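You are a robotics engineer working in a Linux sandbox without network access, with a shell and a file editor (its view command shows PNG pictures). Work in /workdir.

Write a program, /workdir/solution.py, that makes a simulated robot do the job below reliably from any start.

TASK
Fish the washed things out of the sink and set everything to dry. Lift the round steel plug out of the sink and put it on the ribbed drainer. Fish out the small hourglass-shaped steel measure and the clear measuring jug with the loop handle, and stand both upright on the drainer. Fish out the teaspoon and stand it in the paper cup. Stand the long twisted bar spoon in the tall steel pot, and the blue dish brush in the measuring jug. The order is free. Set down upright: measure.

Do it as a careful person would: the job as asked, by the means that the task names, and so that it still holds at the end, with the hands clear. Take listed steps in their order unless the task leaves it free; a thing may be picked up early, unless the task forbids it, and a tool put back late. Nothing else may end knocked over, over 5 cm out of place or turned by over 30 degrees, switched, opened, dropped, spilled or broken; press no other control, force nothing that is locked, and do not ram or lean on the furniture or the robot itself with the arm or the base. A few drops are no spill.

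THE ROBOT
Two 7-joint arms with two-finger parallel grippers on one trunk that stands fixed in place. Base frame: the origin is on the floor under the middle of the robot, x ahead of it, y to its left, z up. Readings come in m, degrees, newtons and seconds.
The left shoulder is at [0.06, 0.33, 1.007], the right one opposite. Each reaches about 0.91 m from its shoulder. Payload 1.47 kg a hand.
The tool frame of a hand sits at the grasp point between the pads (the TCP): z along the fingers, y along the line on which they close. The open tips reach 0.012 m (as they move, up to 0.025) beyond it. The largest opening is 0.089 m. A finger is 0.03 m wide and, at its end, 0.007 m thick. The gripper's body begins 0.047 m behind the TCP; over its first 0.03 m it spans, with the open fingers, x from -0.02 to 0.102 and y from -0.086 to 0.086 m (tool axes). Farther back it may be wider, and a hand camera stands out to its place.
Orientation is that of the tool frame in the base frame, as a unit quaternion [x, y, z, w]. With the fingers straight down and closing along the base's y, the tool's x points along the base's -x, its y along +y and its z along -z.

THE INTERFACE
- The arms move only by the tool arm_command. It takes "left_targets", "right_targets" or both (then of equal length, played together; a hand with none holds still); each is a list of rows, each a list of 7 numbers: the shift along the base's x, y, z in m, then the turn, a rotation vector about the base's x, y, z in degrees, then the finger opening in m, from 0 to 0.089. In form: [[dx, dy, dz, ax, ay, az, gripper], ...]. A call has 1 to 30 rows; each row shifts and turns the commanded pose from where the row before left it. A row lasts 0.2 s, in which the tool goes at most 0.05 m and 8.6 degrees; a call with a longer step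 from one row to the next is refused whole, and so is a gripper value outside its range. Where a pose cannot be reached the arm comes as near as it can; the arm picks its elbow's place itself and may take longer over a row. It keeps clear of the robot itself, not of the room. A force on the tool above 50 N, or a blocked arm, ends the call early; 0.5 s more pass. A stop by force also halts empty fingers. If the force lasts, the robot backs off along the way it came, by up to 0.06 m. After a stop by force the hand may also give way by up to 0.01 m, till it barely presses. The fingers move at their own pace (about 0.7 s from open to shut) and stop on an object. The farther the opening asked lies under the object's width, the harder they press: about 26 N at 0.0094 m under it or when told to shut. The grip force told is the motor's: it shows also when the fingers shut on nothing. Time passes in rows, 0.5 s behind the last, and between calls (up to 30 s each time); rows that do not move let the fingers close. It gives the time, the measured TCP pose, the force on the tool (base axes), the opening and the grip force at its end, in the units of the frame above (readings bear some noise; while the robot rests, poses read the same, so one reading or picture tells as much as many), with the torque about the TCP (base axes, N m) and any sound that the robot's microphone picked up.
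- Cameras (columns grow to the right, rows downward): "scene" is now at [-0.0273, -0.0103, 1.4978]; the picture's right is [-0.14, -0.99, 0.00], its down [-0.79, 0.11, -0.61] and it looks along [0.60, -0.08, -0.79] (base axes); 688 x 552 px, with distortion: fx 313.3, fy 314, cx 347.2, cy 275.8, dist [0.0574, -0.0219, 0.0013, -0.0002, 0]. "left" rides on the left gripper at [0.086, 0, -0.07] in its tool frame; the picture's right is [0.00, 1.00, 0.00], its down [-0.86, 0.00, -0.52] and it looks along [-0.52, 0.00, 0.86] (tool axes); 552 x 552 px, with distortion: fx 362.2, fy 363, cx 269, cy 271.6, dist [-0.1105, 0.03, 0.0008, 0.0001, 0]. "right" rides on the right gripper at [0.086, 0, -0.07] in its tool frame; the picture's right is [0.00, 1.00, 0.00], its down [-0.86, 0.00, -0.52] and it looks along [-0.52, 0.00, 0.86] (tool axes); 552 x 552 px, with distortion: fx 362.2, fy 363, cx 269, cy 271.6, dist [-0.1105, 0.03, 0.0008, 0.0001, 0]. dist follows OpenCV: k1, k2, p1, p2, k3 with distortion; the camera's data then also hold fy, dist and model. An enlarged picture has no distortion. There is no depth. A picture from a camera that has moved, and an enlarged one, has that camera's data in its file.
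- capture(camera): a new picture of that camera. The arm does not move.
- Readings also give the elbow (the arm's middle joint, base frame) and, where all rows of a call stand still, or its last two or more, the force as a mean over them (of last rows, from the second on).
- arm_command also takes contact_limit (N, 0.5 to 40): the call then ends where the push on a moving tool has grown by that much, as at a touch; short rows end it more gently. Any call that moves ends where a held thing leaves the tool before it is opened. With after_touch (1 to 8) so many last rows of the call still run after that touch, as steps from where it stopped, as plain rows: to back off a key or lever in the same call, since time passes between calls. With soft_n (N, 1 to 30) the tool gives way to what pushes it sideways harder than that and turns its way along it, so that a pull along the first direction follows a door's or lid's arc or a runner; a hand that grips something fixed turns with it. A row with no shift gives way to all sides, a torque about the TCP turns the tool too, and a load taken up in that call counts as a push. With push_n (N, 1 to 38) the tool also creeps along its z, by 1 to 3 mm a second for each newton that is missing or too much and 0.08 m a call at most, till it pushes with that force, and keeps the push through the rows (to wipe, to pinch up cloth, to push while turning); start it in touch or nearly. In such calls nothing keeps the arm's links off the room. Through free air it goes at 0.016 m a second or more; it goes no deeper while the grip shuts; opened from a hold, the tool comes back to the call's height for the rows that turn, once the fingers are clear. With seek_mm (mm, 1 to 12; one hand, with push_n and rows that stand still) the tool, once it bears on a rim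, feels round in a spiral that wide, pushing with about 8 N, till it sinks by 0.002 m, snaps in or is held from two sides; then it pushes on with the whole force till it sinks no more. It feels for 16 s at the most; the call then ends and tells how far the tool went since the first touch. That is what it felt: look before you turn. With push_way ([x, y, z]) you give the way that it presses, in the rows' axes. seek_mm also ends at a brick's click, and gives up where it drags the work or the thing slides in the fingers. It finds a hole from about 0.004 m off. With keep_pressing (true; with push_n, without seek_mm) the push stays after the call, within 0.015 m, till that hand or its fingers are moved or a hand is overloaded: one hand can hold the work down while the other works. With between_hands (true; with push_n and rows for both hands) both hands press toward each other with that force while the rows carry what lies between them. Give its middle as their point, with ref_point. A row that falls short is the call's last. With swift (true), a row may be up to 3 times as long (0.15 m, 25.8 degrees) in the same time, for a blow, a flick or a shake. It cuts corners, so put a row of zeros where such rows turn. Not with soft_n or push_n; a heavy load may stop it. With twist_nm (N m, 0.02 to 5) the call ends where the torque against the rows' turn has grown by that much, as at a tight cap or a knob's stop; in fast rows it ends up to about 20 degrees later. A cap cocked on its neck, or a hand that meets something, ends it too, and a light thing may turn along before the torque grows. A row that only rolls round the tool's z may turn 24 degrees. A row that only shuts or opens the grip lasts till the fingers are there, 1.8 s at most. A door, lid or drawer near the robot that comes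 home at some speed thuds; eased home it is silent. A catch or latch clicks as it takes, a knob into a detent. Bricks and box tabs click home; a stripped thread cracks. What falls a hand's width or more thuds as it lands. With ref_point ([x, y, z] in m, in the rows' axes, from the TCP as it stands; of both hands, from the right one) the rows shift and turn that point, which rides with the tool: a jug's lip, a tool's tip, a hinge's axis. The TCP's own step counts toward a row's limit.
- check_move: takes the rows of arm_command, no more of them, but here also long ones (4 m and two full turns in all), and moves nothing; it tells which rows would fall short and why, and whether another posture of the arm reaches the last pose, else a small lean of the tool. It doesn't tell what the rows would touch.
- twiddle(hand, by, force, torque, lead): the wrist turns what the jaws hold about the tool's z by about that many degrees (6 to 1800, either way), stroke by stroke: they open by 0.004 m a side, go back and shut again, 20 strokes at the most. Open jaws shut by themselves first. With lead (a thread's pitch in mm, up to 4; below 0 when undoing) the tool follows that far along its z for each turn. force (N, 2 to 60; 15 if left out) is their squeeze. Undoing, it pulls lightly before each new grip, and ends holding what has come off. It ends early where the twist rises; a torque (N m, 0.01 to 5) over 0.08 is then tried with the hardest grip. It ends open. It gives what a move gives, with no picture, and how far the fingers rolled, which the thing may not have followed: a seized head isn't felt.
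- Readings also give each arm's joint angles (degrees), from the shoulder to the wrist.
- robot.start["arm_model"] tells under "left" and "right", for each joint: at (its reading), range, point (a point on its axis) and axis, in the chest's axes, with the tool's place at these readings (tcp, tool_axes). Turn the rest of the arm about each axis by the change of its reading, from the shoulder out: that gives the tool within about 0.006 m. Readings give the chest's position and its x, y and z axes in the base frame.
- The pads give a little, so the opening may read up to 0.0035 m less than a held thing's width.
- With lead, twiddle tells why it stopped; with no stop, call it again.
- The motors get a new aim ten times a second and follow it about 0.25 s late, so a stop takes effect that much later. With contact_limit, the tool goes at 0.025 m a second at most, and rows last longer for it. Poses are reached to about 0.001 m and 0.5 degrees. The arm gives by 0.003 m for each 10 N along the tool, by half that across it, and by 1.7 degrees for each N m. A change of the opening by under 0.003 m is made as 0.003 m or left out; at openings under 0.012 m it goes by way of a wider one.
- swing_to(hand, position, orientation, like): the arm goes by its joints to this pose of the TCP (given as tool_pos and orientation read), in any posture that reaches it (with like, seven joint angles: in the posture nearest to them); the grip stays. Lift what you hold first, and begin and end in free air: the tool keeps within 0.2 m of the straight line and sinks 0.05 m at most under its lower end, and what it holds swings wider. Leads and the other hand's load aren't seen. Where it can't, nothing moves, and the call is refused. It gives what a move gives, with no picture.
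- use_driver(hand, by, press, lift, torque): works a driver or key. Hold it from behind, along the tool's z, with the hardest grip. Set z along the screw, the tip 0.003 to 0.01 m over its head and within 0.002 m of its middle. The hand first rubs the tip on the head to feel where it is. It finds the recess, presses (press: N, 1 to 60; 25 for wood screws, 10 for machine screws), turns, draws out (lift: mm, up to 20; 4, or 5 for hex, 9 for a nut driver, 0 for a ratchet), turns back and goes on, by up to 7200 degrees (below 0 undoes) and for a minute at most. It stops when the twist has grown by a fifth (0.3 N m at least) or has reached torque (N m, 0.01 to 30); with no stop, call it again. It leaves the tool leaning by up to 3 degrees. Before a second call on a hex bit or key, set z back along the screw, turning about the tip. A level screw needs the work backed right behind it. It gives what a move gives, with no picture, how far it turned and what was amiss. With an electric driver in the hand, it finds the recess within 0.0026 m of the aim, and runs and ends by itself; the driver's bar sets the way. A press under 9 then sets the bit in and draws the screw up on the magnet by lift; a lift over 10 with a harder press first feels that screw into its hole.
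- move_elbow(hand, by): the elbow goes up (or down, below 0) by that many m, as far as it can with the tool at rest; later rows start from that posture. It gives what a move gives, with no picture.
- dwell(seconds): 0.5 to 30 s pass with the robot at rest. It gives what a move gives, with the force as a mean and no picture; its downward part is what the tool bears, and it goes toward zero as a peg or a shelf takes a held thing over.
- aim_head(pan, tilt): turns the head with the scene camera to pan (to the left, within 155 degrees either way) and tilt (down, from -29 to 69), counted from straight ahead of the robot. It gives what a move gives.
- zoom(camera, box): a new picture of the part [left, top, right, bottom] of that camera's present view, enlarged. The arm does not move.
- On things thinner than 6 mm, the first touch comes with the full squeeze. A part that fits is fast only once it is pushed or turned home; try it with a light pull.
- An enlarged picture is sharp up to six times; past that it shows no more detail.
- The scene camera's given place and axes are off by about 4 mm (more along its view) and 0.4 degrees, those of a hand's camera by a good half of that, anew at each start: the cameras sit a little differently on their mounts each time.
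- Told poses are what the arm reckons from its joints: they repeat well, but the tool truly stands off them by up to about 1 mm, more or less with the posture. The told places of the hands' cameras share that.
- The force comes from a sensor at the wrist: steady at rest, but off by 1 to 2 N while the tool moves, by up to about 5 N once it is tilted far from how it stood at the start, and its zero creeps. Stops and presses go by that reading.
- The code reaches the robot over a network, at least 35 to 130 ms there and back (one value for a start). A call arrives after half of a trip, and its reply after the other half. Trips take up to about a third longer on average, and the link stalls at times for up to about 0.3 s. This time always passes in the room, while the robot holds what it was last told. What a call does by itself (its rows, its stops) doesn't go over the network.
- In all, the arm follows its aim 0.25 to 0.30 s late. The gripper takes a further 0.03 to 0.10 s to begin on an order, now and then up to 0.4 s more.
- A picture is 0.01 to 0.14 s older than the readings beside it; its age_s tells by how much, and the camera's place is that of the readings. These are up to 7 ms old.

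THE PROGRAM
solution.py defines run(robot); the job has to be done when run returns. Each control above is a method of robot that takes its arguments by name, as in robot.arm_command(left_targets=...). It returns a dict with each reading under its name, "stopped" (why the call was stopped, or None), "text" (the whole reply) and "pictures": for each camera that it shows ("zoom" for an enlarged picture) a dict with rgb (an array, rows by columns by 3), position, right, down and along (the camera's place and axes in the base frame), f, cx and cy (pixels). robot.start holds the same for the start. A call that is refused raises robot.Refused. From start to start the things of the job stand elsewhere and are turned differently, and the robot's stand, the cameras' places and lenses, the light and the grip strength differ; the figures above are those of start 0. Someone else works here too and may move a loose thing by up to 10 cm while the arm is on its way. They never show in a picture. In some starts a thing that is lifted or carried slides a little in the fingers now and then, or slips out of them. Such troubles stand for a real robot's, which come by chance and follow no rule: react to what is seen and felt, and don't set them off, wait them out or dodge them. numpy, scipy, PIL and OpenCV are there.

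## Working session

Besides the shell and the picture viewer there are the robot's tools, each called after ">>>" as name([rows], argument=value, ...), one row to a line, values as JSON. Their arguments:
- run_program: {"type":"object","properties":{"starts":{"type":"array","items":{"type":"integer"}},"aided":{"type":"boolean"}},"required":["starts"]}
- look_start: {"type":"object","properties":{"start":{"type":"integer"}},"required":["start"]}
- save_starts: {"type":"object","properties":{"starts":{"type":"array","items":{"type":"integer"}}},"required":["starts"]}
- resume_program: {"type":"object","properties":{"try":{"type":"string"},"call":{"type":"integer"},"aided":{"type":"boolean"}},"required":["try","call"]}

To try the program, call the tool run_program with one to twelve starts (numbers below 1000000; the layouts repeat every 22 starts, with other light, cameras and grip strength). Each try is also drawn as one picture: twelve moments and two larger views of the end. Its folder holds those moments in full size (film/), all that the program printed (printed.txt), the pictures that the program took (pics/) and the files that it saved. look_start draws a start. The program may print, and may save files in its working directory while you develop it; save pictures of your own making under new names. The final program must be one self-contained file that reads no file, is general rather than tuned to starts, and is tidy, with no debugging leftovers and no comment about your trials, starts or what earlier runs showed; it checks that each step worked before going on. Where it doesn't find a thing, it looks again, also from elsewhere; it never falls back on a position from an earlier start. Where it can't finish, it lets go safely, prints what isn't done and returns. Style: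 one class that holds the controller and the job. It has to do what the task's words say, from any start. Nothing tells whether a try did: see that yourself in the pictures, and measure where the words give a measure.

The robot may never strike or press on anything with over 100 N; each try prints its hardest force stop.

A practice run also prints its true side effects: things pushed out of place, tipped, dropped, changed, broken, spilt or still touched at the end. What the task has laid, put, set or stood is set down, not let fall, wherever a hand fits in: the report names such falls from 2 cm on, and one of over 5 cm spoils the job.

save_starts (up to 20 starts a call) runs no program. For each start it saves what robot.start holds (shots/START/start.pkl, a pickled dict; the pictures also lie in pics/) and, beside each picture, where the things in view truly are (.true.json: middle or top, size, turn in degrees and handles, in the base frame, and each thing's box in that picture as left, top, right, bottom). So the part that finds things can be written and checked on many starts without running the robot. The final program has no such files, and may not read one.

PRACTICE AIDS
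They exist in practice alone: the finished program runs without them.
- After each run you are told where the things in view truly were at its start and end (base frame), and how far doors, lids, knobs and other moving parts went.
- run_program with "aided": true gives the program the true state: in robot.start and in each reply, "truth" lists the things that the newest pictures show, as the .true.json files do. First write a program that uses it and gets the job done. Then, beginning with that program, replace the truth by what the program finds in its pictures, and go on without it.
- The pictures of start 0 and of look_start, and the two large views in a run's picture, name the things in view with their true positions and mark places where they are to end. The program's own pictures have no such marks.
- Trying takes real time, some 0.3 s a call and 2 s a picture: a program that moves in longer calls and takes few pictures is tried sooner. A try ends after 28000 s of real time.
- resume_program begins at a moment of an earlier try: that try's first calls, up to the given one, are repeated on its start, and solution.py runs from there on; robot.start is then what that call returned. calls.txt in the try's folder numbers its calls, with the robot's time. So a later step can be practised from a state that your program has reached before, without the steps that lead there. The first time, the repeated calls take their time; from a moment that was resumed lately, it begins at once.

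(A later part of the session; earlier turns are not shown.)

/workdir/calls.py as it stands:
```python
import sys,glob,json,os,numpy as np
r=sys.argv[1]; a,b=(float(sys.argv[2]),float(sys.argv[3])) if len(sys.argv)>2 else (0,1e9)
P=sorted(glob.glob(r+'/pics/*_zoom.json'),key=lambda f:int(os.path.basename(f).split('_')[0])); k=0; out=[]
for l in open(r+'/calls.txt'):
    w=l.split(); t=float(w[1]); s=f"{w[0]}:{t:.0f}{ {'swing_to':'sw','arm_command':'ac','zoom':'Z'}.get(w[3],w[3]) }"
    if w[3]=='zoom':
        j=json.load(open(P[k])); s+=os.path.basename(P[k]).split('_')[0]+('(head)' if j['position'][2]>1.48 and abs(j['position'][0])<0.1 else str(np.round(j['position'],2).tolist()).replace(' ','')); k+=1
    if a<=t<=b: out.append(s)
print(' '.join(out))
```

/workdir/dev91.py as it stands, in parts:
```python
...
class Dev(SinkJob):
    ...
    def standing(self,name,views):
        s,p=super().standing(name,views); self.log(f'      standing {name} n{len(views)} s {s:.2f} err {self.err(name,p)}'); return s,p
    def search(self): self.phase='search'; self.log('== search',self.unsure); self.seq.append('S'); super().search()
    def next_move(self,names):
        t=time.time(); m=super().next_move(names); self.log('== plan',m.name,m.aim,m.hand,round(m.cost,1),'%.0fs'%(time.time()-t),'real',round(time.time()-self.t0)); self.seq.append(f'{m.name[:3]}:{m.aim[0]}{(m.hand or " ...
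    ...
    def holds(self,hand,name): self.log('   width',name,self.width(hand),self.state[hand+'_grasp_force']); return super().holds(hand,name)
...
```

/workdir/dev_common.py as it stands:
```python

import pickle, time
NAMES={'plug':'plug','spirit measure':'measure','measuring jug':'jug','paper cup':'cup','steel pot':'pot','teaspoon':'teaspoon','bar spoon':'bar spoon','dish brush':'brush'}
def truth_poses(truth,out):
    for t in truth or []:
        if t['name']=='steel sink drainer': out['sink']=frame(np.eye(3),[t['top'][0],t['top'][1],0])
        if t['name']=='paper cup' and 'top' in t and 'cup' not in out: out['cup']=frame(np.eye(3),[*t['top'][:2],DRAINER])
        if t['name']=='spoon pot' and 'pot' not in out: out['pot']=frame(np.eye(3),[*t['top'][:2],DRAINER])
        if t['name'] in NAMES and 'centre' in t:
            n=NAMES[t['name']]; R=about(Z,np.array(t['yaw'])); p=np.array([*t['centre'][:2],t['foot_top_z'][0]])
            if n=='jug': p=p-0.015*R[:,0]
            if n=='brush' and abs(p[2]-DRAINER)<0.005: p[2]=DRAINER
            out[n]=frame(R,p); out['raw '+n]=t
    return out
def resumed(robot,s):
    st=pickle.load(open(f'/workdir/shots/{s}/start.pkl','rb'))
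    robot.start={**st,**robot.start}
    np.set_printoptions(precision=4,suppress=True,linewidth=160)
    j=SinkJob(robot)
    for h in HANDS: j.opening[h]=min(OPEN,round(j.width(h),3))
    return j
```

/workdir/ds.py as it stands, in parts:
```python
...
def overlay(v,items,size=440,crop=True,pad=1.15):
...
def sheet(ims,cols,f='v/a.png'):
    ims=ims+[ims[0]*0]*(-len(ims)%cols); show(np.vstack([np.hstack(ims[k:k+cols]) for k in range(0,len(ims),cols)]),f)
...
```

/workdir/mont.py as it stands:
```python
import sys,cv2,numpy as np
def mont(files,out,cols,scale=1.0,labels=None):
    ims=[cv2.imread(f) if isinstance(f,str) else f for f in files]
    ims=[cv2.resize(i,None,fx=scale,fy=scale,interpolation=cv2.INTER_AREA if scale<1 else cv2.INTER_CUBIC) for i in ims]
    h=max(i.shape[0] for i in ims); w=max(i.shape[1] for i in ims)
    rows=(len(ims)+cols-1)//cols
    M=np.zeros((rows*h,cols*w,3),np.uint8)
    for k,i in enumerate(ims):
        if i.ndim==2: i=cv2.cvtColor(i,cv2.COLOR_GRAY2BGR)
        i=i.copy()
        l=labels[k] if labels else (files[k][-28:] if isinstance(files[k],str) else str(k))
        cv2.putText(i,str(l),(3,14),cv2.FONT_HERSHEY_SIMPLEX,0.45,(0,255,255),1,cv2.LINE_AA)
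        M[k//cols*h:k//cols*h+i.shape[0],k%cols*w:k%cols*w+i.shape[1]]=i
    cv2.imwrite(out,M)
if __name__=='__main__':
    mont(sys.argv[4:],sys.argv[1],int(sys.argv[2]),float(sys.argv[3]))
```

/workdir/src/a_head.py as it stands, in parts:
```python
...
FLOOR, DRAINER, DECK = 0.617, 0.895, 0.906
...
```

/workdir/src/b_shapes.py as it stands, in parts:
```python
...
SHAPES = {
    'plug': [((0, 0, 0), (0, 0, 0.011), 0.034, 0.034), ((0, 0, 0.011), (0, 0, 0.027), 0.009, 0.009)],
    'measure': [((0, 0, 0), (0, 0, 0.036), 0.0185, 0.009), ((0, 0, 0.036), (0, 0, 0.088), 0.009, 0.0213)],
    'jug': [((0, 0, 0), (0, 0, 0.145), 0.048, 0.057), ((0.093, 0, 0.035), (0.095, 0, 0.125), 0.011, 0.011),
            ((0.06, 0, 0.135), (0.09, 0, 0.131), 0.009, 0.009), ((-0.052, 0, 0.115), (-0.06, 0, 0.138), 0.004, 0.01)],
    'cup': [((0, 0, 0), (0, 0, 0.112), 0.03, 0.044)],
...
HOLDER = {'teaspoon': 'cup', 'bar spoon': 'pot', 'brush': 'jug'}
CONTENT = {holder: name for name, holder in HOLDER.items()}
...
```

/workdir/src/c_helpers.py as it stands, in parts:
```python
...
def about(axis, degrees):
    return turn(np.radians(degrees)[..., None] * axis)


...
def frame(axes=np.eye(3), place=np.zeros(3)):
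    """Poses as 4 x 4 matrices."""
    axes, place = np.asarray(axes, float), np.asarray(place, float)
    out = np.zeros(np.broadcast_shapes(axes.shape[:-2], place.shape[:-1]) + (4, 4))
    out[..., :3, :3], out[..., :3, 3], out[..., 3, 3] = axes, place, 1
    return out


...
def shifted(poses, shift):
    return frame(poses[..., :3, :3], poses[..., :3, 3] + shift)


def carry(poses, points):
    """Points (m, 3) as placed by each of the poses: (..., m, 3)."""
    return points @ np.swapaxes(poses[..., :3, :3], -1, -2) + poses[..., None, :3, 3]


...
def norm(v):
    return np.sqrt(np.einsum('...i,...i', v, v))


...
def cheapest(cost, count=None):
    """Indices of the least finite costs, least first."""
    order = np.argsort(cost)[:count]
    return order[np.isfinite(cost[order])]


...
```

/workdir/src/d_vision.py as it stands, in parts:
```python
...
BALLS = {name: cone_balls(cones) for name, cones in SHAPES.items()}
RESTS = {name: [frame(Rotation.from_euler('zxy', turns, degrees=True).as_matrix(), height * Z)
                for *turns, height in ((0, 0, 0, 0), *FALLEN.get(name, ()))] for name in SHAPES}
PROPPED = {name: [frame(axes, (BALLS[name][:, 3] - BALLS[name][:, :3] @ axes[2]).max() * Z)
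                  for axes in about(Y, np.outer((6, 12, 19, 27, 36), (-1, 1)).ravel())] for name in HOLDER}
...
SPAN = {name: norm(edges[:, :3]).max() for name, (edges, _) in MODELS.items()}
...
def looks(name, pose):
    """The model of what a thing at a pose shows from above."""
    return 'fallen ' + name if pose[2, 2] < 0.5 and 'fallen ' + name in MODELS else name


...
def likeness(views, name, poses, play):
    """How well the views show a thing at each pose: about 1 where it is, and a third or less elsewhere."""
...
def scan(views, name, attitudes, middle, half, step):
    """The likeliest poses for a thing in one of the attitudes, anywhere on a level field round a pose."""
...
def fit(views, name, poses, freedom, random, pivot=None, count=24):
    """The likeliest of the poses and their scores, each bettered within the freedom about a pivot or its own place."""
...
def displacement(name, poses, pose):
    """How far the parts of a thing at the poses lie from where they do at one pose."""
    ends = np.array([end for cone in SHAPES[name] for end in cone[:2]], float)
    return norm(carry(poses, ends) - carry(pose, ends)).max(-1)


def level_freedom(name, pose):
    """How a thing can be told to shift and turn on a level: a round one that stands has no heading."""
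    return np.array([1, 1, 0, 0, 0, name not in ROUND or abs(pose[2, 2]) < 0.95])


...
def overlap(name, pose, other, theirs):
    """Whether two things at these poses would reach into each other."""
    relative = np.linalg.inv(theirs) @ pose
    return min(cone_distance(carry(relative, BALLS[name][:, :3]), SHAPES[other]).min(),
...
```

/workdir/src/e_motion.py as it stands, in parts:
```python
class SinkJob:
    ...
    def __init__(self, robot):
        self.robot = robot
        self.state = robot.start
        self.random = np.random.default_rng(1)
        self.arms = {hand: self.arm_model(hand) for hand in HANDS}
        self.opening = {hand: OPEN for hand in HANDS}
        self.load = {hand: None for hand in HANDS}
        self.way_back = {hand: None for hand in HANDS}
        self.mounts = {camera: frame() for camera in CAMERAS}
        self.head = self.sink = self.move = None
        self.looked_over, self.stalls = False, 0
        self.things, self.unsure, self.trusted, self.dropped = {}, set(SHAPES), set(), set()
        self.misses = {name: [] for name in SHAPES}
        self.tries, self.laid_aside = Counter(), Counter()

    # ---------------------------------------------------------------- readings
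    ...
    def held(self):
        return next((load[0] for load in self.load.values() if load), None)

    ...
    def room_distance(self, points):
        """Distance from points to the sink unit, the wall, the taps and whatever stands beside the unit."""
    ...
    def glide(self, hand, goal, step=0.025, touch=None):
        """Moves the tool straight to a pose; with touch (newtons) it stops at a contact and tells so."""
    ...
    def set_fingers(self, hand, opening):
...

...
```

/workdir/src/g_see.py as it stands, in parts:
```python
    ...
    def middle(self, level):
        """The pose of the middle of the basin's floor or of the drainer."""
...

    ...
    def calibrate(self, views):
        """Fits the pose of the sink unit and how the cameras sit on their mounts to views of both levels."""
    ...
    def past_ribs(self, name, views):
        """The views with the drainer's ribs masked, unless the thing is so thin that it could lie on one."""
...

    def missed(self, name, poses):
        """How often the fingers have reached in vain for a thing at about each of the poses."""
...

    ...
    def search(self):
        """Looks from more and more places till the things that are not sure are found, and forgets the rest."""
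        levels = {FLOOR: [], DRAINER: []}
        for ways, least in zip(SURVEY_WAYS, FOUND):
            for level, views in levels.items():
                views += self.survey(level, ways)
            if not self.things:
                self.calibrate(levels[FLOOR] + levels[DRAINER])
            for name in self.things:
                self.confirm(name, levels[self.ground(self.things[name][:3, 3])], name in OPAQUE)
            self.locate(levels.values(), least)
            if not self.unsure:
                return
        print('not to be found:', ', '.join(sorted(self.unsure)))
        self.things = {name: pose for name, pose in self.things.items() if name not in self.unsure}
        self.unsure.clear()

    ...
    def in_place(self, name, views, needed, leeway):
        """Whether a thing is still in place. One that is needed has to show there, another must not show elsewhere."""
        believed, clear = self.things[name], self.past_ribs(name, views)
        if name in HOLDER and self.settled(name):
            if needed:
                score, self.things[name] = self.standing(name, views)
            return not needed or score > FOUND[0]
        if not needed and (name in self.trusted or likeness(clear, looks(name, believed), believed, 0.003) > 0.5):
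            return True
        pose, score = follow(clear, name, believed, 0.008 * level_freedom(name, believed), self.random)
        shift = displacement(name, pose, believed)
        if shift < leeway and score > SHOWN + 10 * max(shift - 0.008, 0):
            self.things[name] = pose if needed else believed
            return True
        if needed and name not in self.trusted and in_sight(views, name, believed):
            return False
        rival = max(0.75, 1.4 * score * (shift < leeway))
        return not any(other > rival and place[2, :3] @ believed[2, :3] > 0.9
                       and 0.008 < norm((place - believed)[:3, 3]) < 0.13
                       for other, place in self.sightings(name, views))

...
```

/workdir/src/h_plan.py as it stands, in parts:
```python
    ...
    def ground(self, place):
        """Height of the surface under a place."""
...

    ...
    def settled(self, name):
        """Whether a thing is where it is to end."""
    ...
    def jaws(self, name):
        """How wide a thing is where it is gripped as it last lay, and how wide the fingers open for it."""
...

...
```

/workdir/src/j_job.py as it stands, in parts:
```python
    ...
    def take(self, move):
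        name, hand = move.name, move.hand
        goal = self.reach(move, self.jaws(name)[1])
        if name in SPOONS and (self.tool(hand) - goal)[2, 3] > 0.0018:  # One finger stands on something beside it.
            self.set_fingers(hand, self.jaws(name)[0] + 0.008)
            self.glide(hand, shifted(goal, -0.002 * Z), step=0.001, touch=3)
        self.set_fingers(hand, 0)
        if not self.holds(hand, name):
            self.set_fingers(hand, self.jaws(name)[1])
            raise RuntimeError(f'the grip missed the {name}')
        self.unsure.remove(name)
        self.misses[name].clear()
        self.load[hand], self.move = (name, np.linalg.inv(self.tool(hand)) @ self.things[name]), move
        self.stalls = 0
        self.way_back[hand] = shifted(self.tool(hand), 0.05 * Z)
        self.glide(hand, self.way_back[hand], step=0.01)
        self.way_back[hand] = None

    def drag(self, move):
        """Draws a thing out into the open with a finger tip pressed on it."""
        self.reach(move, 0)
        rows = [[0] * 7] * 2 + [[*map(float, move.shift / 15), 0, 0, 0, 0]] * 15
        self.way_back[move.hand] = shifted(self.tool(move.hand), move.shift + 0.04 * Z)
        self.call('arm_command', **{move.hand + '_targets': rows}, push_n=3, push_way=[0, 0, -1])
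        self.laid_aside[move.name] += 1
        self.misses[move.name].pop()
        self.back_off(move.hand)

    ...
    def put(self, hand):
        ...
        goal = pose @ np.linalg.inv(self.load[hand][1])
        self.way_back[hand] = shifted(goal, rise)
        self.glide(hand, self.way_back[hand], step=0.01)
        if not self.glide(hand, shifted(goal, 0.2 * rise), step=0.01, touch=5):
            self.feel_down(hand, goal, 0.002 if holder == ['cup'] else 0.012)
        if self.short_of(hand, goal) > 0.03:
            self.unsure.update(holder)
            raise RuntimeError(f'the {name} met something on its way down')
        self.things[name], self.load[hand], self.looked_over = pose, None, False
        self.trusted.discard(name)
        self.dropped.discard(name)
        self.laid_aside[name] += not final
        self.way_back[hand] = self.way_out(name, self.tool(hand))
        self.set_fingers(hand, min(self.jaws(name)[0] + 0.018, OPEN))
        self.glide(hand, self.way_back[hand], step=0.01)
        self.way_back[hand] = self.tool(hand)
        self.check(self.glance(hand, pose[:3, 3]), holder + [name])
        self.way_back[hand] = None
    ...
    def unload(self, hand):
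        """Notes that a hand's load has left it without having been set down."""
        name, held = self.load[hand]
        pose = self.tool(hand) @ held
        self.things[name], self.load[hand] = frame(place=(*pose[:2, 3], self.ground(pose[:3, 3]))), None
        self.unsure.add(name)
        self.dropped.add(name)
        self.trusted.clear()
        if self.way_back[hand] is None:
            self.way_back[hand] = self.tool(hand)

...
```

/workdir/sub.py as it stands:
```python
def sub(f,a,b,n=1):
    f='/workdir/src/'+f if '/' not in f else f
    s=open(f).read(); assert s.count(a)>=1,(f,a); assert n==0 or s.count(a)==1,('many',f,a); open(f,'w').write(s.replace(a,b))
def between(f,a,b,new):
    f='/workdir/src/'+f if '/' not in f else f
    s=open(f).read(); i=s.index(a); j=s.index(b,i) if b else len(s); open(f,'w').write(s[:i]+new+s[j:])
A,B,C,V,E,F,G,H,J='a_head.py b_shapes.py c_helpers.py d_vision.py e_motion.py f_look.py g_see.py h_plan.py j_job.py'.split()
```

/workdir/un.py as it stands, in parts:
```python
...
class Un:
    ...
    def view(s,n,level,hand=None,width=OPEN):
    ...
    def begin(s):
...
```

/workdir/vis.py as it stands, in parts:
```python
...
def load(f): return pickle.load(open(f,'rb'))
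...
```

```bash
cd /workdir; cat bench_tea.py; cat ds.py; ls runs | tail -40; cat chaos.py
```

```text
exec(open('/workdir/bench.py').read().split("if __name__")[0])
CEN={'jug':[0.015,0,0.0725],'measure':[0,0,0.044],'plug':[0,0,0.0135],'teaspoon':[0,0,0.007],'bar spoon':[0,0,0.0035],'brush':[0,0,0.0195],'cup':[0,0,0.056],'pot':[0,0,0.065]}
def cases(part,parts):
    for r in RUNS[part::parts]:
        I,E=episodes(r)
        if len(E)<2: continue
        j=newjob(r); ref=E[1][0][FLOOR][0]
        def views(rd,things=None):
            out={}
            for L in (FLOOR,DRAINER):
                out[L]=[]
                for d in rd[L]:
                    d={**d,'sink':ref['sink'],'mounts':ref['mounts']}
                    if things is not None: d={**d,'things':things,'unsure':set()}
                    out[L].append(dview(j,d,L))
            return out
        first=views(E[0][0]); T0=E[0][0][DRAINER][-1]['T']
        for k,e in enumerate(E[1:]):
            V=views(e[0]); last=e[0][DRAINER][-1]; seen=set(sum([d['seen'] for L in V for d in e[0][L]],[]))
            yield os.path.basename(r)+f'#{k+1}',j,first,T0,V,last['T'],seen
BOWL=hoop((0.047,0,0.0105),(0.0225,0.014),18); H=HANDLE_PARTS['teaspoon']
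G=np.r_[hoop((0.047,0,0.006),(0.013,0.007),8,glitter=True),hoop((0.047,0,0.005),(0.005,0.002),2,glitter=True)]
VAR={'v0':(model(*np.split(BOWL,3),*H),0),'v0f':(model(*np.split(BOWL,3),*H),1),'v1':(model(*np.split(BOWL,3),*H,G),0),'v1f':(model(*np.split(BOWL,3),*H,G),1),'v2':(model(BOWL,*H,G),0),'v2f':(model(BOWL,*H,G),1)}
if __name__=='__main__':
    out=[]; name='teaspoon'
    for tag,j,first,T0,V,T,seen in cases(int(sys.argv[1]),2):
        t=T.get('raw teaspoon'); rec=dict(tag=tag,truth=t,seen='teaspoon' in seen,first=T0.get('raw teaspoon'),var={})
        for vn,(M,free) in VAR.items():
            MODELS[name]=M; C=[]
            for L in V:
                headings=frame(about(Z,np.arange(0,360,np.degrees(0.0045/SPAN[name]))))
                if not free: SC=rec.setdefault('sc',{}); SC[L]=scan(V[L],name,headings,j.middle(L),(0.3,0.3),0.003)
                poses,sc=fit(V[L],name,rec['sc'][L],np.ones(6) if free else level_freedom(name,frame()),j.random)
                old=likeness(first[L],name,poses,0.0012)
                for p,s,o in zip(poses,sc,old):
                    if j.ground(p[:3,3])!=L or (j.room_distance(carry(p,BALLS[name][:,:3])+0.012*Z)<-0.003).any(): continue
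                    C.append(dict(L=L,s=s,old=o,p=p,over=any(overlap(name,p,n,q) for n,q in j.things.items() if n!=name and n not in j.unsure)))
            rec['var'][vn]=C
        del rec['sc']; out.append(rec); pickle.dump(out,open(f'/tmp/tea{sys.argv[1]}.pkl','wb'))
import sys,json,pickle,time,glob,os
os.environ['OMP_NUM_THREADS']='1'; os.environ['OPENBLAS_NUM_THREADS']='1'
exec(''.join(open(f).read() for f in sorted(glob.glob('/workdir/src/[a-j]_*.py')))+open('/workdir/dev_common.py').read())
cv2.setNumThreads(1)
np.set_printoptions(precision=3,suppress=True,linewidth=170)
class Fake:
    class Refused(Exception): pass
    def __init__(s,st): s.start=st
def runs(): return sorted(os.path.dirname(f) for f in glob.glob('/workdir/runs/01[0-4]*/index.pkl'))
def index(r):
    I=pickle.load(open(r+'/index.pkl','rb'))
    for d in I: d['run']=r
    return I
def pic(d,und=True):
    p=dict(d['pic']); p['rgb']=cv2.imread(f"{d['run']}/d{d['n']:03d}.png")[...,::-1].copy()
    if und and p.get('dist') is not None:
        K=np.array([[p['f'],0,p['cx']],[0,p['fy'],p['cy']],[0,0,1]]); K2=K.copy(); K2[0,0]=K2[1,1]=p['f']*(0.97 if p['dist'][0]<0 else 1.03)
        m=cv2.initUndistortRectifyMap(K,np.array(p['dist']),None,K2,p['rgb'].shape[1::-1],cv2.CV_32FC1)
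        p['rgb']=cv2.remap(p['rgb'],*m,cv2.INTER_CUBIC,borderMode=cv2.BORDER_REPLICATE); p['f']=K2[0,0]; del p['dist'],p['fy']
    return p
def show(im,f='v/a.png'): cv2.imwrite('/workdir/'+f,np.clip(im[...,::-1] if im.ndim==3 else im,0,255).astype(np.uint8))
def start_of(r):
    s=int(r.split('start')[-1]); f=r+'/start.pkl'
    return pickle.load(open(f if os.path.exists(f) else f'/workdir/shots/{s if s<26 else s%22}/start.pkl','rb'))
def newjob(r): return SinkJob(Fake(start_of(r)))
def view(j,d,level):
    j.state={**j.state,**d['state']}; v=j.as_view(pic(d),d['cam'],level); v.d=d; return v
def pts(v,E,P):
    p=carry(P,E[:,:3]); t=E[:,3:6]@P[:3,:3].T; s=unit(p-v.pose[:3,3]); fa=(t*s).sum(1,keepdims=True); sq=np.sqrt(np.maximum(1-fa**2,1e-4))
    k=np.clip(E[:,7:8]*fa/sq,-1,1); o=(np.cross(t,s)*np.sign(E[:,6:7])*np.sqrt(1-k*k)+(s-t*fa)*k)/sq; p=p+o*np.abs(E[:,6:7]); t=t+o*E[:,7:8]
    return project(v,p-0.001*t),project(v,p+0.001*t)
def overlay(v,items,size=440,crop=True,pad=1.15):
    A=[pts(v,np.vstack(E) if isinstance(E,list) else E,P) for E,P in items]; a=np.vstack([x[0] for x in A]); b=np.vstack([x[1] for x in A])
    lo,hi=a.min(0),a.max(0); m=(lo+hi)/2; h=(hi-lo).max()/2*pad+4
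    if not crop: m=np.array(v.rgb.shape[1::-1])/2; h=m.max()
    s=size/2/h; im=cv2.warpAffine((v.rgb*(0.7+0.3*v.seen[...,None])).astype(np.uint8),np.array([[s,0,size/2-s*m[0]],[0,s,size/2-s*m[1]]]),(size,size),flags=cv2.INTER_CUBIC)
    for k,(a,b) in enumerate(A):
      for x,y in zip((a-m)*s+size/2,(b-m)*s+size/2):
        if np.abs(x).max()<5000: cv2.line(im,tuple((x*16).astype(int).tolist()),tuple((y*16).astype(int).tolist()),((0,255,0),(255,0,255))[k%2 if len(A)==2 else 0],1,cv2.LINE_AA,4)
    return im
def sheet(ims,cols,f='v/a.png'):
    ims=ims+[ims[0]*0]*(-len(ims)%cols); show(np.vstack([np.hstack(ims[k:k+cols]) for k in range(0,len(ims),cols)]),f)
def label(im,t): cv2.putText(im,t,(3,14),0,0.45,(255,255,0),1); return im
def restore(r):
    I=index(r); j=newjob(r); return I,j
def dview(j,d,level=DRAINER):
    j.sink,j.things,j.unsure,j.mounts,j.head,j.load=d['sink'],dict(d['things']),set(d['unsure']),d['mounts'],d['head'],dict(d['load']); return view(j,d,level)
def crop(v,pts,size=300):
    uv=project(v,pts); lo,hi=uv.min(0),uv.max(0); m=(lo+hi)/2; h=(hi-lo).max()/2*1.1+4; s=size/2/h
    return cv2.warpAffine(v.rgb,np.array([[s,0,size/2-s*m[0]],[0,s,size/2-s*m[1]]]),(size,size),flags=cv2.INTER_CUBIC)
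020_start64
020_start65
020_start66
020_start67
020_start68
020_start69
020_start70
021_start71
021_start72
021_start73
021_start74
021_start75
021_start76
021_start77
021_start78
021_start79
021_start80
021_start82
021_start88
022_start68
022_start70
022_start72
022_start73
022_start75
022_start76
023_start100
023_start89
023_start90
023_start91
023_start92
023_start93
023_start94
023_start95
023_start96
023_start97
023_start98
023_start99
024_start91
026_start95
027_start95
import traceback,sys
CEN={'jug':[0.015,0,0.0725],'measure':[0,0,0.044],'plug':[0,0,0.0135],'teaspoon':[0,0,0.007],'bar spoon':[0,0,0.0035],'brush':[0,0,0.0195],'cup':[0,0,0.056],'pot':[0,0,0.065]}
_follow=follow
def follow(views,name,believed,spread,random,pivot=None):
    p,s=_follow(views,name,believed,spread,random,pivot)
    DEV.log(f'      follow {name} {"held" if pivot is not None else ""} n{len(views)} s {s:.2f} shift {displacement(name,p,believed)*1000:.1f} err {DEV.err(name,p)} was {DEV.err(name,believed)}'); return p,s
class Dev(SinkJob):
    def setup(self):
        global DEV; DEV=self
        self.T={}; self.last={}; self.when={}; self.n=0; self.index=[]; self.t0=time.time(); self.busy=None; self.phase=''; self.f=open('log.txt','w'); self.seq=[]
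        pickle.dump(self.robot.start,open('start.pkl','wb')); self.note(self.robot.start)
    def log(self,*a): print(f"{self.state['time_s']:6.1f}",*a,file=self.f,flush=True)
    def say(self,*a): self.log(*a); print(f"{self.state['time_s']:.0f}s",*a)
    def err(self,n,P):
        t=self.last.get(n)
        if not t: return '-'
        return f"{np.round((carry(P,np.array([CEN[n]]))[0]-t['centre'])*1000).astype(int)}{'' if self.when[n]>=self.n-2 else '(old)'} tilt {np.degrees(np.arccos(np.clip(P[2,2],-1,1))):.0f}/{t['tilt']:.0f}"
    def note(self,r):
        N=truth_poses(r.get('truth'),{}); self.T.update(N)
        for k,t in N.items():
            if k.startswith('raw '):
                n=k[4:]; o=self.last.get(n); self.last[n]=t; self.when[n]=self.n
                if o and n not in (self.busy,self.held()) and (norm(np.subtract(o['centre'],t['centre']))>0.006 or abs(o['tilt']-t['tilt'])>12):
                    self.say('!! MOVED',n,'in',self.phase,o['centre'],o['yaw'],o['tilt'],'->',t['centre'],t['yaw'],t['tilt'])
        return N
    def call(self,control,**a):
        r=super().call(control,**a)
        if control=='zoom':
            N=self.note(r); p=r['pictures']['zoom']; cv2.imwrite(f'd{self.n:03d}.png',p['rgb'][...,::-1])
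            self.index.append(dict(n=self.n,tag=self.phase,cam=a['camera'],zoom=True,pic={k:v for k,v in p.items() if k!='rgb'},state={k:v for k,v in self.state.items() if k not in('pictures','text','truth','arm_model')},T=dict(self.T),seen=[k[4:] for k in N if k.startswith('raw ')],things=dict(self.things),load=dict(self.load),opening=dict(self.opening),unsure=set(self.unsure),sink=self.sink,head=self.head,mounts=dict(self.mounts)))
            self.log(f'    pic {self.n} {a["camera"]}'); self.n+=1; pickle.dump(self.index,open('index.pkl','wb'))
        elif r.get('stopped') or r.get('sound'): self.log('    stop',control,r.get('stopped'),r.get('sound'),[r[h+'_ft_force'] for h in HANDS])
        return r
    def locate(self,views,least):
        u=set(self.unsure); super().locate(views,least)
        for n in u: self.log('   locate',n,'MISSING' if n in self.unsure else self.err(n,self.things[n]),'settled' if self.settled(n) else '', self.last.get(n) if n in self.unsure else '')
        if not self.unsure and not self.held(): self.busy=None
    def sightings(self,name,views):
        f=super().sightings(name,views); self.log('      sight',name,views[0].level,len(views),'%.2f'%max([s for s,_ in f]+[0])); return f
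    def standing(self,name,views):
        s,p=super().standing(name,views); self.log(f'      standing {name} n{len(views)} s {s:.2f} err {self.err(name,p)}'); return s,p
    def search(self): self.phase='search'; self.log('== search',self.unsure); self.seq.append('S'); super().search()
    def next_move(self,names):
        t=time.time(); m=super().next_move(names); self.log('== plan',m.name,m.aim,m.hand,round(m.cost,1),'%.0fs'%(time.time()-t),'real',round(time.time()-self.t0)); self.seq.append(f'{m.name[:3]}:{m.aim[0]}{(m.hand or "-")[0]}'); return m
    def reach(self,move,opening):
        self.phase='reach '+move.name; self.busy=None; g=super().reach(move,opening); self.busy=move.name
        self.log('   reached',np.round((self.tool(move.hand)-self.things[move.name]@move.grip)[:3,3]*1000,1),'tool tilt %.0f'%np.degrees(np.arccos(-self.tool(move.hand)[2,2]))); return g
    def holds(self,hand,name): self.log('   width',name,self.width(hand),self.state[hand+'_grasp_force']); return super().holds(hand,name)
    def put(self,hand): self.phase='put '+self.held(); self.log('== put',self.held()); super().put(hand); self.busy=None
    def short_of(self,hand,goal):
        d=super().short_of(hand,goal)
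        if sys._getframe(1).f_code.co_name!='glide' or d>0.003: self.log('   short',np.round((self.tool(hand)-goal)[:3,3]*1000,1),'w',self.width(hand))
        return d
    def swing(self,hand,goal):
        t=self.state['time_s']; super().swing(hand,goal); self.log(f"    swing {hand} {self.state['time_s']-t:.1f}s to",self.tool(hand)[:3,3].round(3))
    def inspect_load(self,hand,views):
        s=super().inspect_load(hand,views)
        if s>0.008: self.say('!! slid',self.held(),round(s*1000),self.err(self.held(),self.tool(hand)@self.load[hand][1]))
        return s
    def attempt(self,action,*a):
        try: return action(*a)
        except (LookupError,ValueError): self.say('!! BUG',traceback.format_exc()[-500:]); return None
        except RuntimeError as e:
            self.say('!! setback',self.phase,':',str(e)[:150]); self.log('   tools',[self.tool(h)[:3,3].round(3) for h in HANDS],[self.width(h) for h in HANDS],self.state.get('sound')); return None

def run(robot):
    np.set_printoptions(precision=3,suppress=True,linewidth=200)
    j=Dev(robot); j.setup(); R=np.random.default_rng(int(abs(robot.start['left_tool_pos'][0])*1e5))
    todo=set(R.permutation(['jug','measure','plug','brush','teaspoon','bar spoon'])[:2])|{['jug','measure'][R.integers(2)]}
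    put=j.put
    def chaos(hand):
        name=j.held()
        if name not in todo: return put(hand)
        todo.remove(name); level=FLOOR if R.random()<0.6 or name=='measure' else DRAINER
        places=j.free_spots(name,frame(),level); P=places[0][cheapest(places[1]+1.5*R.random(len(places[1])),200)]
        P=shifted(P@frame(turn(R.normal(0,0.5,(len(P),3)))),np.outer(R.uniform(0.08,0.2 if level==FLOOR else 0.12,len(P)),Z))
        q,ix=j.postures(hand,P@np.linalg.inv(j.load[hand][1]))
        k=cheapest(j.strain(q)*0.3+j.tightness(j.clearance(hand,q,None,j.load[hand])-0.02)+R.random(len(q)),1)
        if not len(k): return put(hand)
        j.swing(hand,q[k[0]]); j.set_fingers(hand,OPEN); j.set_fingers(hand,0); j.busy=name
        raise RuntimeError('CHAOS dropped %s from %.2f over %s'%(name,P[ix[k[0]]][2,3]-level,level))
    j.put=chaos
    try: j.run()
    except Exception: j.say(traceback.format_exc()[-900:])
    j.say(' '.join(j.seq),'real',round(time.time()-j.t0))
```

```bash
cd /workdir; cp -r src old/src_ctx8; cat > /tmp/ed.py <<'EOF'
exec(open('/workdir/sub.py').read())
sub(E,"""        self.misses = {name: [] for name in SHAPES}
""","""        self.misses = {name: [] for name in SHAPES}
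        self.first_views, self.taken_from = {}, {}
""")
between(G,"    def sightings(self","    def standing(",'''    def odds(self, name, poses, shows, level):
        """What speaks for a thing at each of the poses, beside how they look now.

        It is likelier near where it last was, and less so where the fingers have missed it,
        or where the first views showed much the same before it could have been there.
        """
        odds = -0.1 * self.missed(name, poses)
        if name in self.things:
            odds += 0.1 * np.exp(-(norm((poses - self.things[name])[:, :2, 3]) / 0.15) ** 2)
        if name in self.taken_from:
            before = likeness(self.past_ribs(name, self.first_views[level]), shows, poses, 0.0012)
            odds -= 0.7 * np.maximum(before - 0.2, 0) * (norm((poses - self.taken_from[name])[:, :3, 3]) > SPAN[name])
        return odds

    def sightings(self, name, views):
        """Poses where views of one level may show a thing, with scores that allow for how likely each is."""
        level, clear, found = views[0].level, self.past_ribs(name, views), []
        rests = RESTS[name] + (PROPPED.get(name, []) if len(views) > 3 else [])
        for rest in rests if self.tries else rests[:1]:
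            freedom, shows, fallen = level_freedom(name, rest), looks(name, rest), rest[2, 2] < 1
            headings = frame(about(Z, np.arange(0, 360, np.degrees(0.0045 / SPAN[name]) if freedom[5] else 360)))
            poses = scan(clear, shows, headings @ rest, self.middle(level), (0.3, 0.3), 0.003)
            poses, scores = fit(clear, shows, poses, np.ones(6) if fallen and name in HOLDER else freedom, self.random)
            if name == 'jug':
                poses = (poses[cheapest(-scores, 3), None] @ headings).reshape(-1, 4, 4)
                poses, scores = fit(clear, shows, poses, freedom, self.random)
            scores += self.odds(name, poses, shows, level) - 0.12 * fallen
            sunk = (self.room_distance(carry(poses, BALLS[name][:, :3]) + 0.012 * Z) < -0.003).any(1)
            afloat = np.array([self.ground(pose[:3, 3]) != level for pose in poses])
            found += zip(scores[~sunk & ~afloat], poses[~sunk & ~afloat])
        if level == DRAINER and name in self.taken_from and name in HOLDER and self.settled(HOLDER[name]):
            score, pose = self.standing(name, clear)
            found.append((score + self.odds(name, pose[None], name + ' handle', level)[0], pose))
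        return found

''')
between(G,"    def locate(self","    def search(",'''    def clashes(self, name, pose):
        """What speaks against a thing at a pose that reaches into a sure one; a dropped thing may lie across it."""
        others = set(self.things) - self.unsure - {HOLDER.get(name), CONTENT.get(name), self.held()}
        clash = any(overlap(name, pose, other, self.things[other]) for other in others)
        return clash * (0.25 if name in self.dropped else 9)

    def locate(self, levels, least):
        """Finds what it can of the things that are not sure, the plainest first, holders before what stands in them."""
        for long in (False, True):
            found = [(score, name, pose) for name in SHAPES if name in self.unsure and (name in HOLDER) == long
                     for views in levels for score, pose in self.sightings(name, views)]
            while found := [(score, name, pose) for score, name, pose in found
                            if name in self.unsure and score > least and score - self.clashes(name, pose) > least]:
                _, name, pose = max(found, key=lambda sighting: sighting[0] - self.clashes(*sighting[1:]))
                if name in self.things and displacement(name, pose, self.things[name]) < 0.006:
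                    self.trusted.add(name)
                self.things[name] = pose
                self.unsure.remove(name)

''')
sub(G,"""                self.calibrate(levels[FLOOR] + levels[DRAINER])
""","""                self.calibrate(levels[FLOOR] + levels[DRAINER])
                self.first_views = levels
""")
between(J,"        self.set_fingers(hand, 0)\n        if not self.holds","    def drag(",'''        self.set_fingers(hand, 0)
        tool = self.tool(hand)
        if not self.holds(hand, name) or self.glide(hand, shifted(tool, 0.015 * Z), step=0.005, touch=20):
            self.set_fingers(hand, self.jaws(name)[1])
            raise RuntimeError(f'the grip missed the {name}')
        self.unsure.remove(name)
        self.misses[name].clear()
        self.taken_from.setdefault(name, self.things[name])
        self.load[hand], self.move, self.stalls = (name, np.linalg.inv(tool) @ self.things[name]), move, 0
        self.way_back[hand] = shifted(tool, 0.05 * Z)
        self.glide(hand, self.way_back[hand], step=0.01)
        self.way_back[hand] = None

''')
EOF
python /tmp/ed.py; python calls.py runs/023_start90 250 420 | fold -w 250 | head -30; cat runs/023_start90/printed.txt; cat runs/023_start95/printed.txt
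```

```text
152:265sw 153:267sw 154:269sw 155:270ac 156:273sw 157:275sw 158:275Z186[0.31,0.2,1.11] 159:275Z187(head) 160:278ac 161:278Z189[0.31,0.23,1.06] 162:278Z190(head) 163:280ac 164:282ac 165:284ac 166:286ac 167:288sw 168:290sw 169:292sw 170:293sw 171:293Z2
00[0.5,0.03,1.24] 172:293Z201(head) 173:295sw 174:295Z204[0.5,0.03,1.24] 175:295Z205(head) 176:297ac 177:303ac 178:305ac 179:307ac 180:309ac 181:311ac 182:311Z213[0.51,-0.02,1.14] 183:311Z214(head) 184:314sw 185:316sw 186:317ac 187:319sw 188:320sw 18
9:320Z220[0.78,0.33,1.1] 190:320Z221(head) 191:323ac 192:323Z223[0.78,0.31,1.05] 193:323Z224(head) 194:325ac 195:327ac 196:329ac 197:333sw 198:334dwell 199:335ac 200:337ac 201:339sw 202:339Z234(head) 203:340ac 204:342sw 205:344sw 206:344Z238[0.55,-0.
05,1.09] 207:345sw 208:346Z240[0.55,-0.36,1.09] 209:348sw 210:349sw 211:349Z244(head) 212:351ac 213:352sw 214:352Z247[0.44,0.47,1.36] 215:358sw 216:358Z249[0.34,0.39,1.35] 217:378sw 218:380sw 219:382sw 220:382Z254(head) 221:384sw 222:386sw 223:386Z25
7[0.38,-0.2,1.1] 224:388sw 225:391sw 226:393sw 227:394sw 228:394Z262[0.6,-0.2,1.11] 229:396sw 230:399sw 231:399Z266(head) 232:404sw 233:404Z268[0.29,0.32,1.33] 234:407sw 235:409sw 236:409Z271[0.36,0.32,1.37]
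setback: not where expected: brush
setback: the left arm stopped: stopped (left hand): the held thing left the tool; the commanded pose is now the measured one
setback: the grip missed the brush
setback: the left arm stopped: stopped in row 3 (left hand): the force on the tool passed its limit at 60 N (the readings are from after the stop); the commanded pose is now the measured one
setback: the grip missed the brush
setback: not where expected: brush
setback: the left arm stopped: stopped in row 3 (left hand): the force on the tool passed its limit at 65 N (the readings are from after the stop); the commanded pose is now the measured one
setback: the grip missed the brush
setback: not where expected: brush
setback: the grip missed the brush
not done: brush
setback: the right arm stopped: stopped (right hand): the held thing left the tool; the commanded pose is now the measured one
setback: the right arm stopped: stopped (right hand): the held thing left the tool; the commanded pose is now the measured one
not to be found: bar spoon
setback: not where expected: teaspoon
setback: not where expected: teaspoon
setback: not where expected: teaspoon
not to be found: bar spoon
not done: bar spoon
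```

```bash
cd /workdir; cat > /tmp/ed.py <<'EOF'
exec(open('/workdir/sub.py').read())
sub(E,"self.first_views, self.taken_from = {}, {}","self.first_views, self.taken_from, self.left_at = {}, {}, {}")
between(G,"    def odds(self","    def sightings(",'''    def odds(self, name, poses, shows, level):
        """What speaks for a thing at each of the poses, beside how they look now.

        It is likelier near where it left the hand, and less so where the fingers have missed it,
        or where the first views showed much the same before it could have been there.
        """
        odds = -0.1 * self.missed(name, poses)
        if name not in self.left_at:
            return odds
        before = likeness(self.past_ribs(name, self.first_views[level]), shows, poses, 0.0012)
        elsewhere = norm(poses[:, :3, 3] - self.taken_from[name]) > SPAN[name]
        near = np.exp(-(norm(poses[:, :2, 3] - self.left_at[name][:2]) / 0.15) ** 2)
        return odds + 0.1 * near - 0.7 * np.maximum(before - 0.2, 0) * elsewhere

''')
sub(G,"name in self.taken_from and name in HOLDER","name in self.left_at and name in HOLDER")
sub(G,"rival = max(0.75,","rival = max(0.78,")
sub(J,"self.taken_from.setdefault(name, self.things[name])","self.taken_from.setdefault(name, self.things[name][:3, 3])")
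sub(J,"""        self.things[name], self.load[hand], self.looked_over = pose, None, False
""","""        self.things[name], self.left_at[name], self.load[hand], self.looked_over = pose, pose[:3, 3], None, False
""")
sub(J,"""        pose = self.tool(hand) @ held
        self.things[name], self.load[hand] = frame(place=(*pose[:2, 3], self.ground(pose[:3, 3]))), None
""","""        place = self.left_at[name] = (self.tool(hand) @ held)[:3, 3]
        self.things[name], self.load[hand] = frame(place=(*place[:2], self.ground(place))), None
""")
EOF
python /tmp/ed.py; python mont.py v/a.png 3 0.8 runs/023_start90/pics/24[479]_zoom.png; cat shots/90/pics/000_scene.true.json | head -c 1500; python calls.py runs/023_start95 380 640 | fold -w 250 | head -30; ls runs/023_start90 runs/023_start95
```

```text
{"time_s": 0.0, "things": [{"name": "plug", "centre": [0.538, -0.195, 0.63], "size": [0.068, 0.068, 0.027], "yaw": -94.0, "tilt": 0, "foot_top_z": [0.617, 0.644], "handles": [[0.538, -0.195, 0.639]], "box": [419, 296, 440, 315]}, {"name": "steel sink drainer", "top": [0.531, 0.32, 0.895], "size": [0.46, 0.51], "yaw": -90.0}, {"name": "spirit measure", "centre": [0.579, -0.107, 0.661], "size": [0.044, 0.042, 0.088], "yaw": -137.0, "tilt": 0, "foot_top_z": [0.617, 0.705], "box": [397, 272, 414, 297]}, {"name": "bar spoon", "centre": [0.31, 0.25, 0.899], "size": [0.29, 0.024, 0.007], "yaw": 90.0, "tilt": 0, "foot_top_z": [0.895, 0.902], "handles": [[0.31, 0.207, 0.898]], "box": [196, 295, 323, 317]}, {"name": "teaspoon", "centre": [0.376, -0.106, 0.624], "size": [0.14, 0.029, 0.014], "yaw": 106.0, "tilt": 0, "foot_top_z": [0.617, 0.631], "handles": [[0.382, -0.125, 0.624]]}, {"name": "paper cup", "top": [0.544, 0.274, 0.9], "size": [0.042, 0.042], "yaw": 89.0}, {"name": "measuring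 jug", "centre": [0.444, -0.357, 0.689], "size": [0.173, 0.12, 0.145], "yaw": -49.0, "tilt": 0, "foot_top_z": [0.617, 0.762], "handles": [[0.496, -0.418, 0.697]], "box": [464, 298, 525, 353]}, {"name": "dish brush", "centre": [0.67, 0.477, 0.915], "size": [0.25, 0.05, 0.039], "yaw": 129.0, "tilt": 6, "foot_top_z": [0.892, 0.937], "handles": [[0.713, 0.428, 0.908]]}, {"name": "jug", "top": [0.434, -0.346, 0.621], "size": [0.072, 0.072], "yaw": -49.0}, {"name": "steel pot", "centre": [0.513, 0.124, 0.96],186:380sw 187:382sw 188:382Z222[0.61,0.38,1.11] 189:382Z223(head) 190:385ac 191:385Z225[0.61,0.41,1.06] 192:385Z226(head) 193:388ac 194:389ac 195:391ac 196:393sw 197:396sw 198:398sw 199:398sw 200:398Z235[0.4,0.3,1.27] 201:398Z236(head) 202:401ac 203:
407ac 204:409ac 205:413ac 206:414ac 207:416ac 208:416Z244[0.42,0.27,1.17] 209:416Z245(head) 210:442ac 211:445sw 212:446sw 213:448sw 214:448Z251[0.46,-0.12,0.74] 215:448Z252(head) 216:450ac 217:450Z254[0.48,-0.1,0.7] 218:450Z255(head) 219:452dwell 220
:456ac 221:458ac 222:460sw 223:463sw 224:465sw 225:465Z262(head) 226:467ac 227:469sw 228:470sw 229:470Z267[0.55,-0.05,1.09] 230:472sw 231:472Z269[0.55,-0.36,1.09] 232:475sw 233:475Z271(head) 234:477ac 235:479sw 236:479Z274[0.43,0.47,1.36] 237:480sw 2
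38:480Z276[0.43,0.17,1.36] 239:511ac 240:514sw 241:515sw 242:517sw 243:517Z282[0.46,-0.12,0.74] 244:517Z283(head) 245:519ac 246:519Z285[0.48,-0.1,0.7] 247:519Z286(head) 248:522ac 249:525ac 250:526ac 251:528ac 252:541sw 253:543sw 254:545sw 255:546sw 2
56:546Z297[0.54,0.52,1.0] 257:547Z298(head) 258:549ac 259:551ac 260:552ac 261:555ac 262:556ac 263:559ac 264:559Z305[0.52,0.55,1.02] 265:559Z306(head) 266:561dwell 267:562ac 268:564ac 269:566sw 270:566Z311(head) 271:568sw 272:570sw 273:570Z315[0.55,-0
.05,1.09] 274:573sw 275:573Z317[0.55,-0.35,1.09] 276:576sw 277:576sw 278:576Z320(head) 279:578ac 280:580sw 281:580Z323[0.43,0.47,1.36] 282:582sw 283:582Z325[0.43,0.17,1.36] 284:590sw 285:590Z327(head) 286:592sw 287:594sw 288:594Z330[0.38,-0.2,1.1] 28
9:596sw 290:598sw 291:599sw 292:602sw 293:602Z336[0.6,-0.2,1.11] 294:604sw 295:605sw 296:605Z339(head) 297:607sw 298:608sw 299:608Z343[0.4,0.32,1.38] 300:610sw 301:610Z345[0.48,0.32,1.39]
runs/023_start90:
calls.txt
film
film.png
pics
printed.txt
solution.py

runs/023_start95:
calls.txt
film
film.png
pics
printed.txt
solution.py
```

View /workdir/v/a.png

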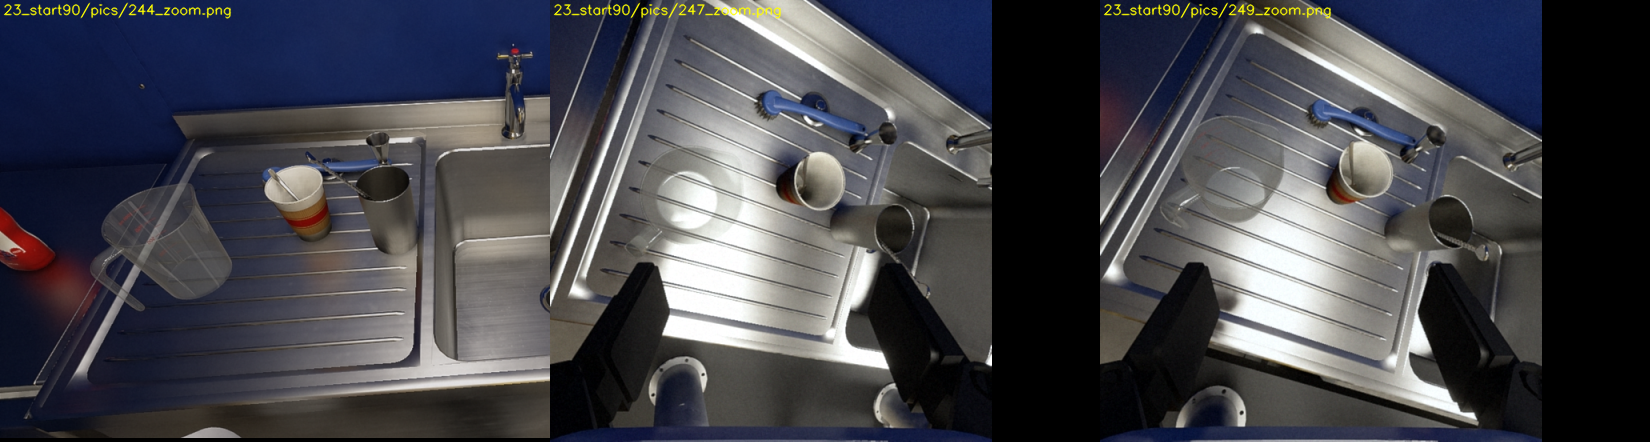

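```bash
cd /workdir; cat > /tmp/t90.py <<'EOF'
exec(open('/workdir/un.py').read())
u=Un('runs/023_start90'); j=u.begin(); j.first_views=u.first
T0={n:p[:3,3].copy() for n,p in j.things.items()}
for n in ORDER: j.taken_from[n]=T0[n]; j.tries[n]=1
j.unsure=set(ORDER)-{'brush'}; 
L={FLOOR:[u.view(n,FLOOR) for n in (234,238,240)],DRAINER:[u.view(n,DRAINER) for n in (244,247,249)]}
j.unsure={'jug','measure','plug'}; 
for n in ('teaspoon','bar spoon','brush'): del j.things[n]
j.locate(L.values(),0.55); print(j.unsure,{n:p[:3,3] for n,p in j.things.items()})
for n in ('teaspoon','bar spoon'):
    j.left_at[n]=j.things[HOLDER[n]][:3,3]; j.unsure.add(n)
j.left_at['brush']=np.array([0.7,0.35,1.1]); j.unsure.add('brush'); j.dropped.add('brush')
for n in ('brush','teaspoon','bar spoon'):
    F=sorted([f for V in L.values() for f in j.sightings(n,V)],key=lambda f:-f[0])
    for s,p in F[:6]: print(n,'%.2f'%s,j.clashes(n,p),p[:3,3],p[:3,0],p[2,2].round(2))
t=time.time(); j.locate(L.values(),0.62); print(time.time()-t,j.unsure,{n:(p[:3,3],j.settled(n)) for n,p in j.things.items()})
sheet([overlay(v,[(MODELS[looks('brush',j.things['brush'])][0],j.things['brush'])]) for v in L[DRAINER]],3)
m=j.next_move(['brush']); print(m.cost,m.aim,m.hand,m.grip)
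EOF
python /tmp/t90.py
```

```text
set() {'cup': array([0.543, 0.273, 0.895]), 'pot': array([0.512, 0.123, 0.895]), 'measure': array([0.683, 0.155, 0.895]), 'jug': array([0.456, 0.447, 0.895]), 'plug': array([0.707, 0.271, 0.895])}
brush 0.90 0.0 [0.687 0.269 0.895] [-0.229  0.974  0.   ] 1.0
brush 0.66 0.0 [0.685 0.288 0.895] [-0.229  0.974  0.   ] 1.0
brush 0.61 0.25 [0.686 0.275 0.928] [-0.202  0.975  0.095] -1.0
brush 0.57 0.25 [0.67  0.269 0.92 ] [-0.296  0.952  0.073] -0.77
brush 0.54 0.25 [0.692 0.222 0.895] [-0.115 -0.993  0.   ] 1.0
brush 0.46 0.25 [0.687 0.269 0.92 ] [-0.085 -0.991  0.101] -0.77
teaspoon 1.13 0 [0.542 0.289 0.96 ] [-0.394 -0.367 -0.843] 0.14
teaspoon 0.78 0 [0.529 0.323 0.895] [-0.081 -0.997  0.   ] 1.0
teaspoon 0.72 0 [0.531 0.322 0.905] [-0.046 -0.998  0.033] -1.0
teaspoon 0.68 0 [0.527 0.228 0.895] [-0.044  0.999  0.   ] 1.0
teaspoon 0.64 0 [0.528 0.227 0.907] [-0.006  1.     0.015] -1.0
teaspoon 0.51 9 [0.69  0.225 0.895] [-0.262  0.965  0.   ] 1.0
bar spoon 0.76 0 [0.48  0.14  1.029] [ 0.367 -0.362 -0.857] 0.41
bar spoon 0.41 0 [0.636 0.145 0.895] [-0.998  0.068  0.   ] 1.0
bar spoon 0.38 9 [0.601 0.199 0.895] [-0.895 -0.446  0.   ] 1.0
bar spoon 0.38 9 [0.616 0.182 0.895] [-0.524  0.852  0.   ] 1.0
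bar spoon 0.36 9 [0.669 0.231 0.895] [0.749 0.662 0.   ] 1.0
bar spoon 0.36 0 [0.677 0.135 0.895] [0.957 0.291 0.   ] 1.0
11.427619695663452 set() {'cup': (array([0.543, 0.273, 0.895]), True), 'pot': (array([0.512, 0.123, 0.895]), True), 'measure': (array([0.683, 0.155, 0.895]), np.True_), 'jug': (array([0.456, 0.447, 0.895]), np.True_), 'plug': (array([0.707, 0.271, 0.895]), True), 'teaspoon': (array([0.543, 0.286, 0.953]), np.True_), 'brush': (array([0.687, 0.27 , 0.895]), np.False_), 'bar spoon': (array([0.483, 0.149, 1.026]), np.True_)}
7.565774156610429 stopover left [[-0.866 -0.    -0.5   -0.069]
 [-0.     1.    -0.     0.   ]
 [ 0.5    0.    -0.866  0.031]
 [ 0.     0.     0.     1.   ]]
```

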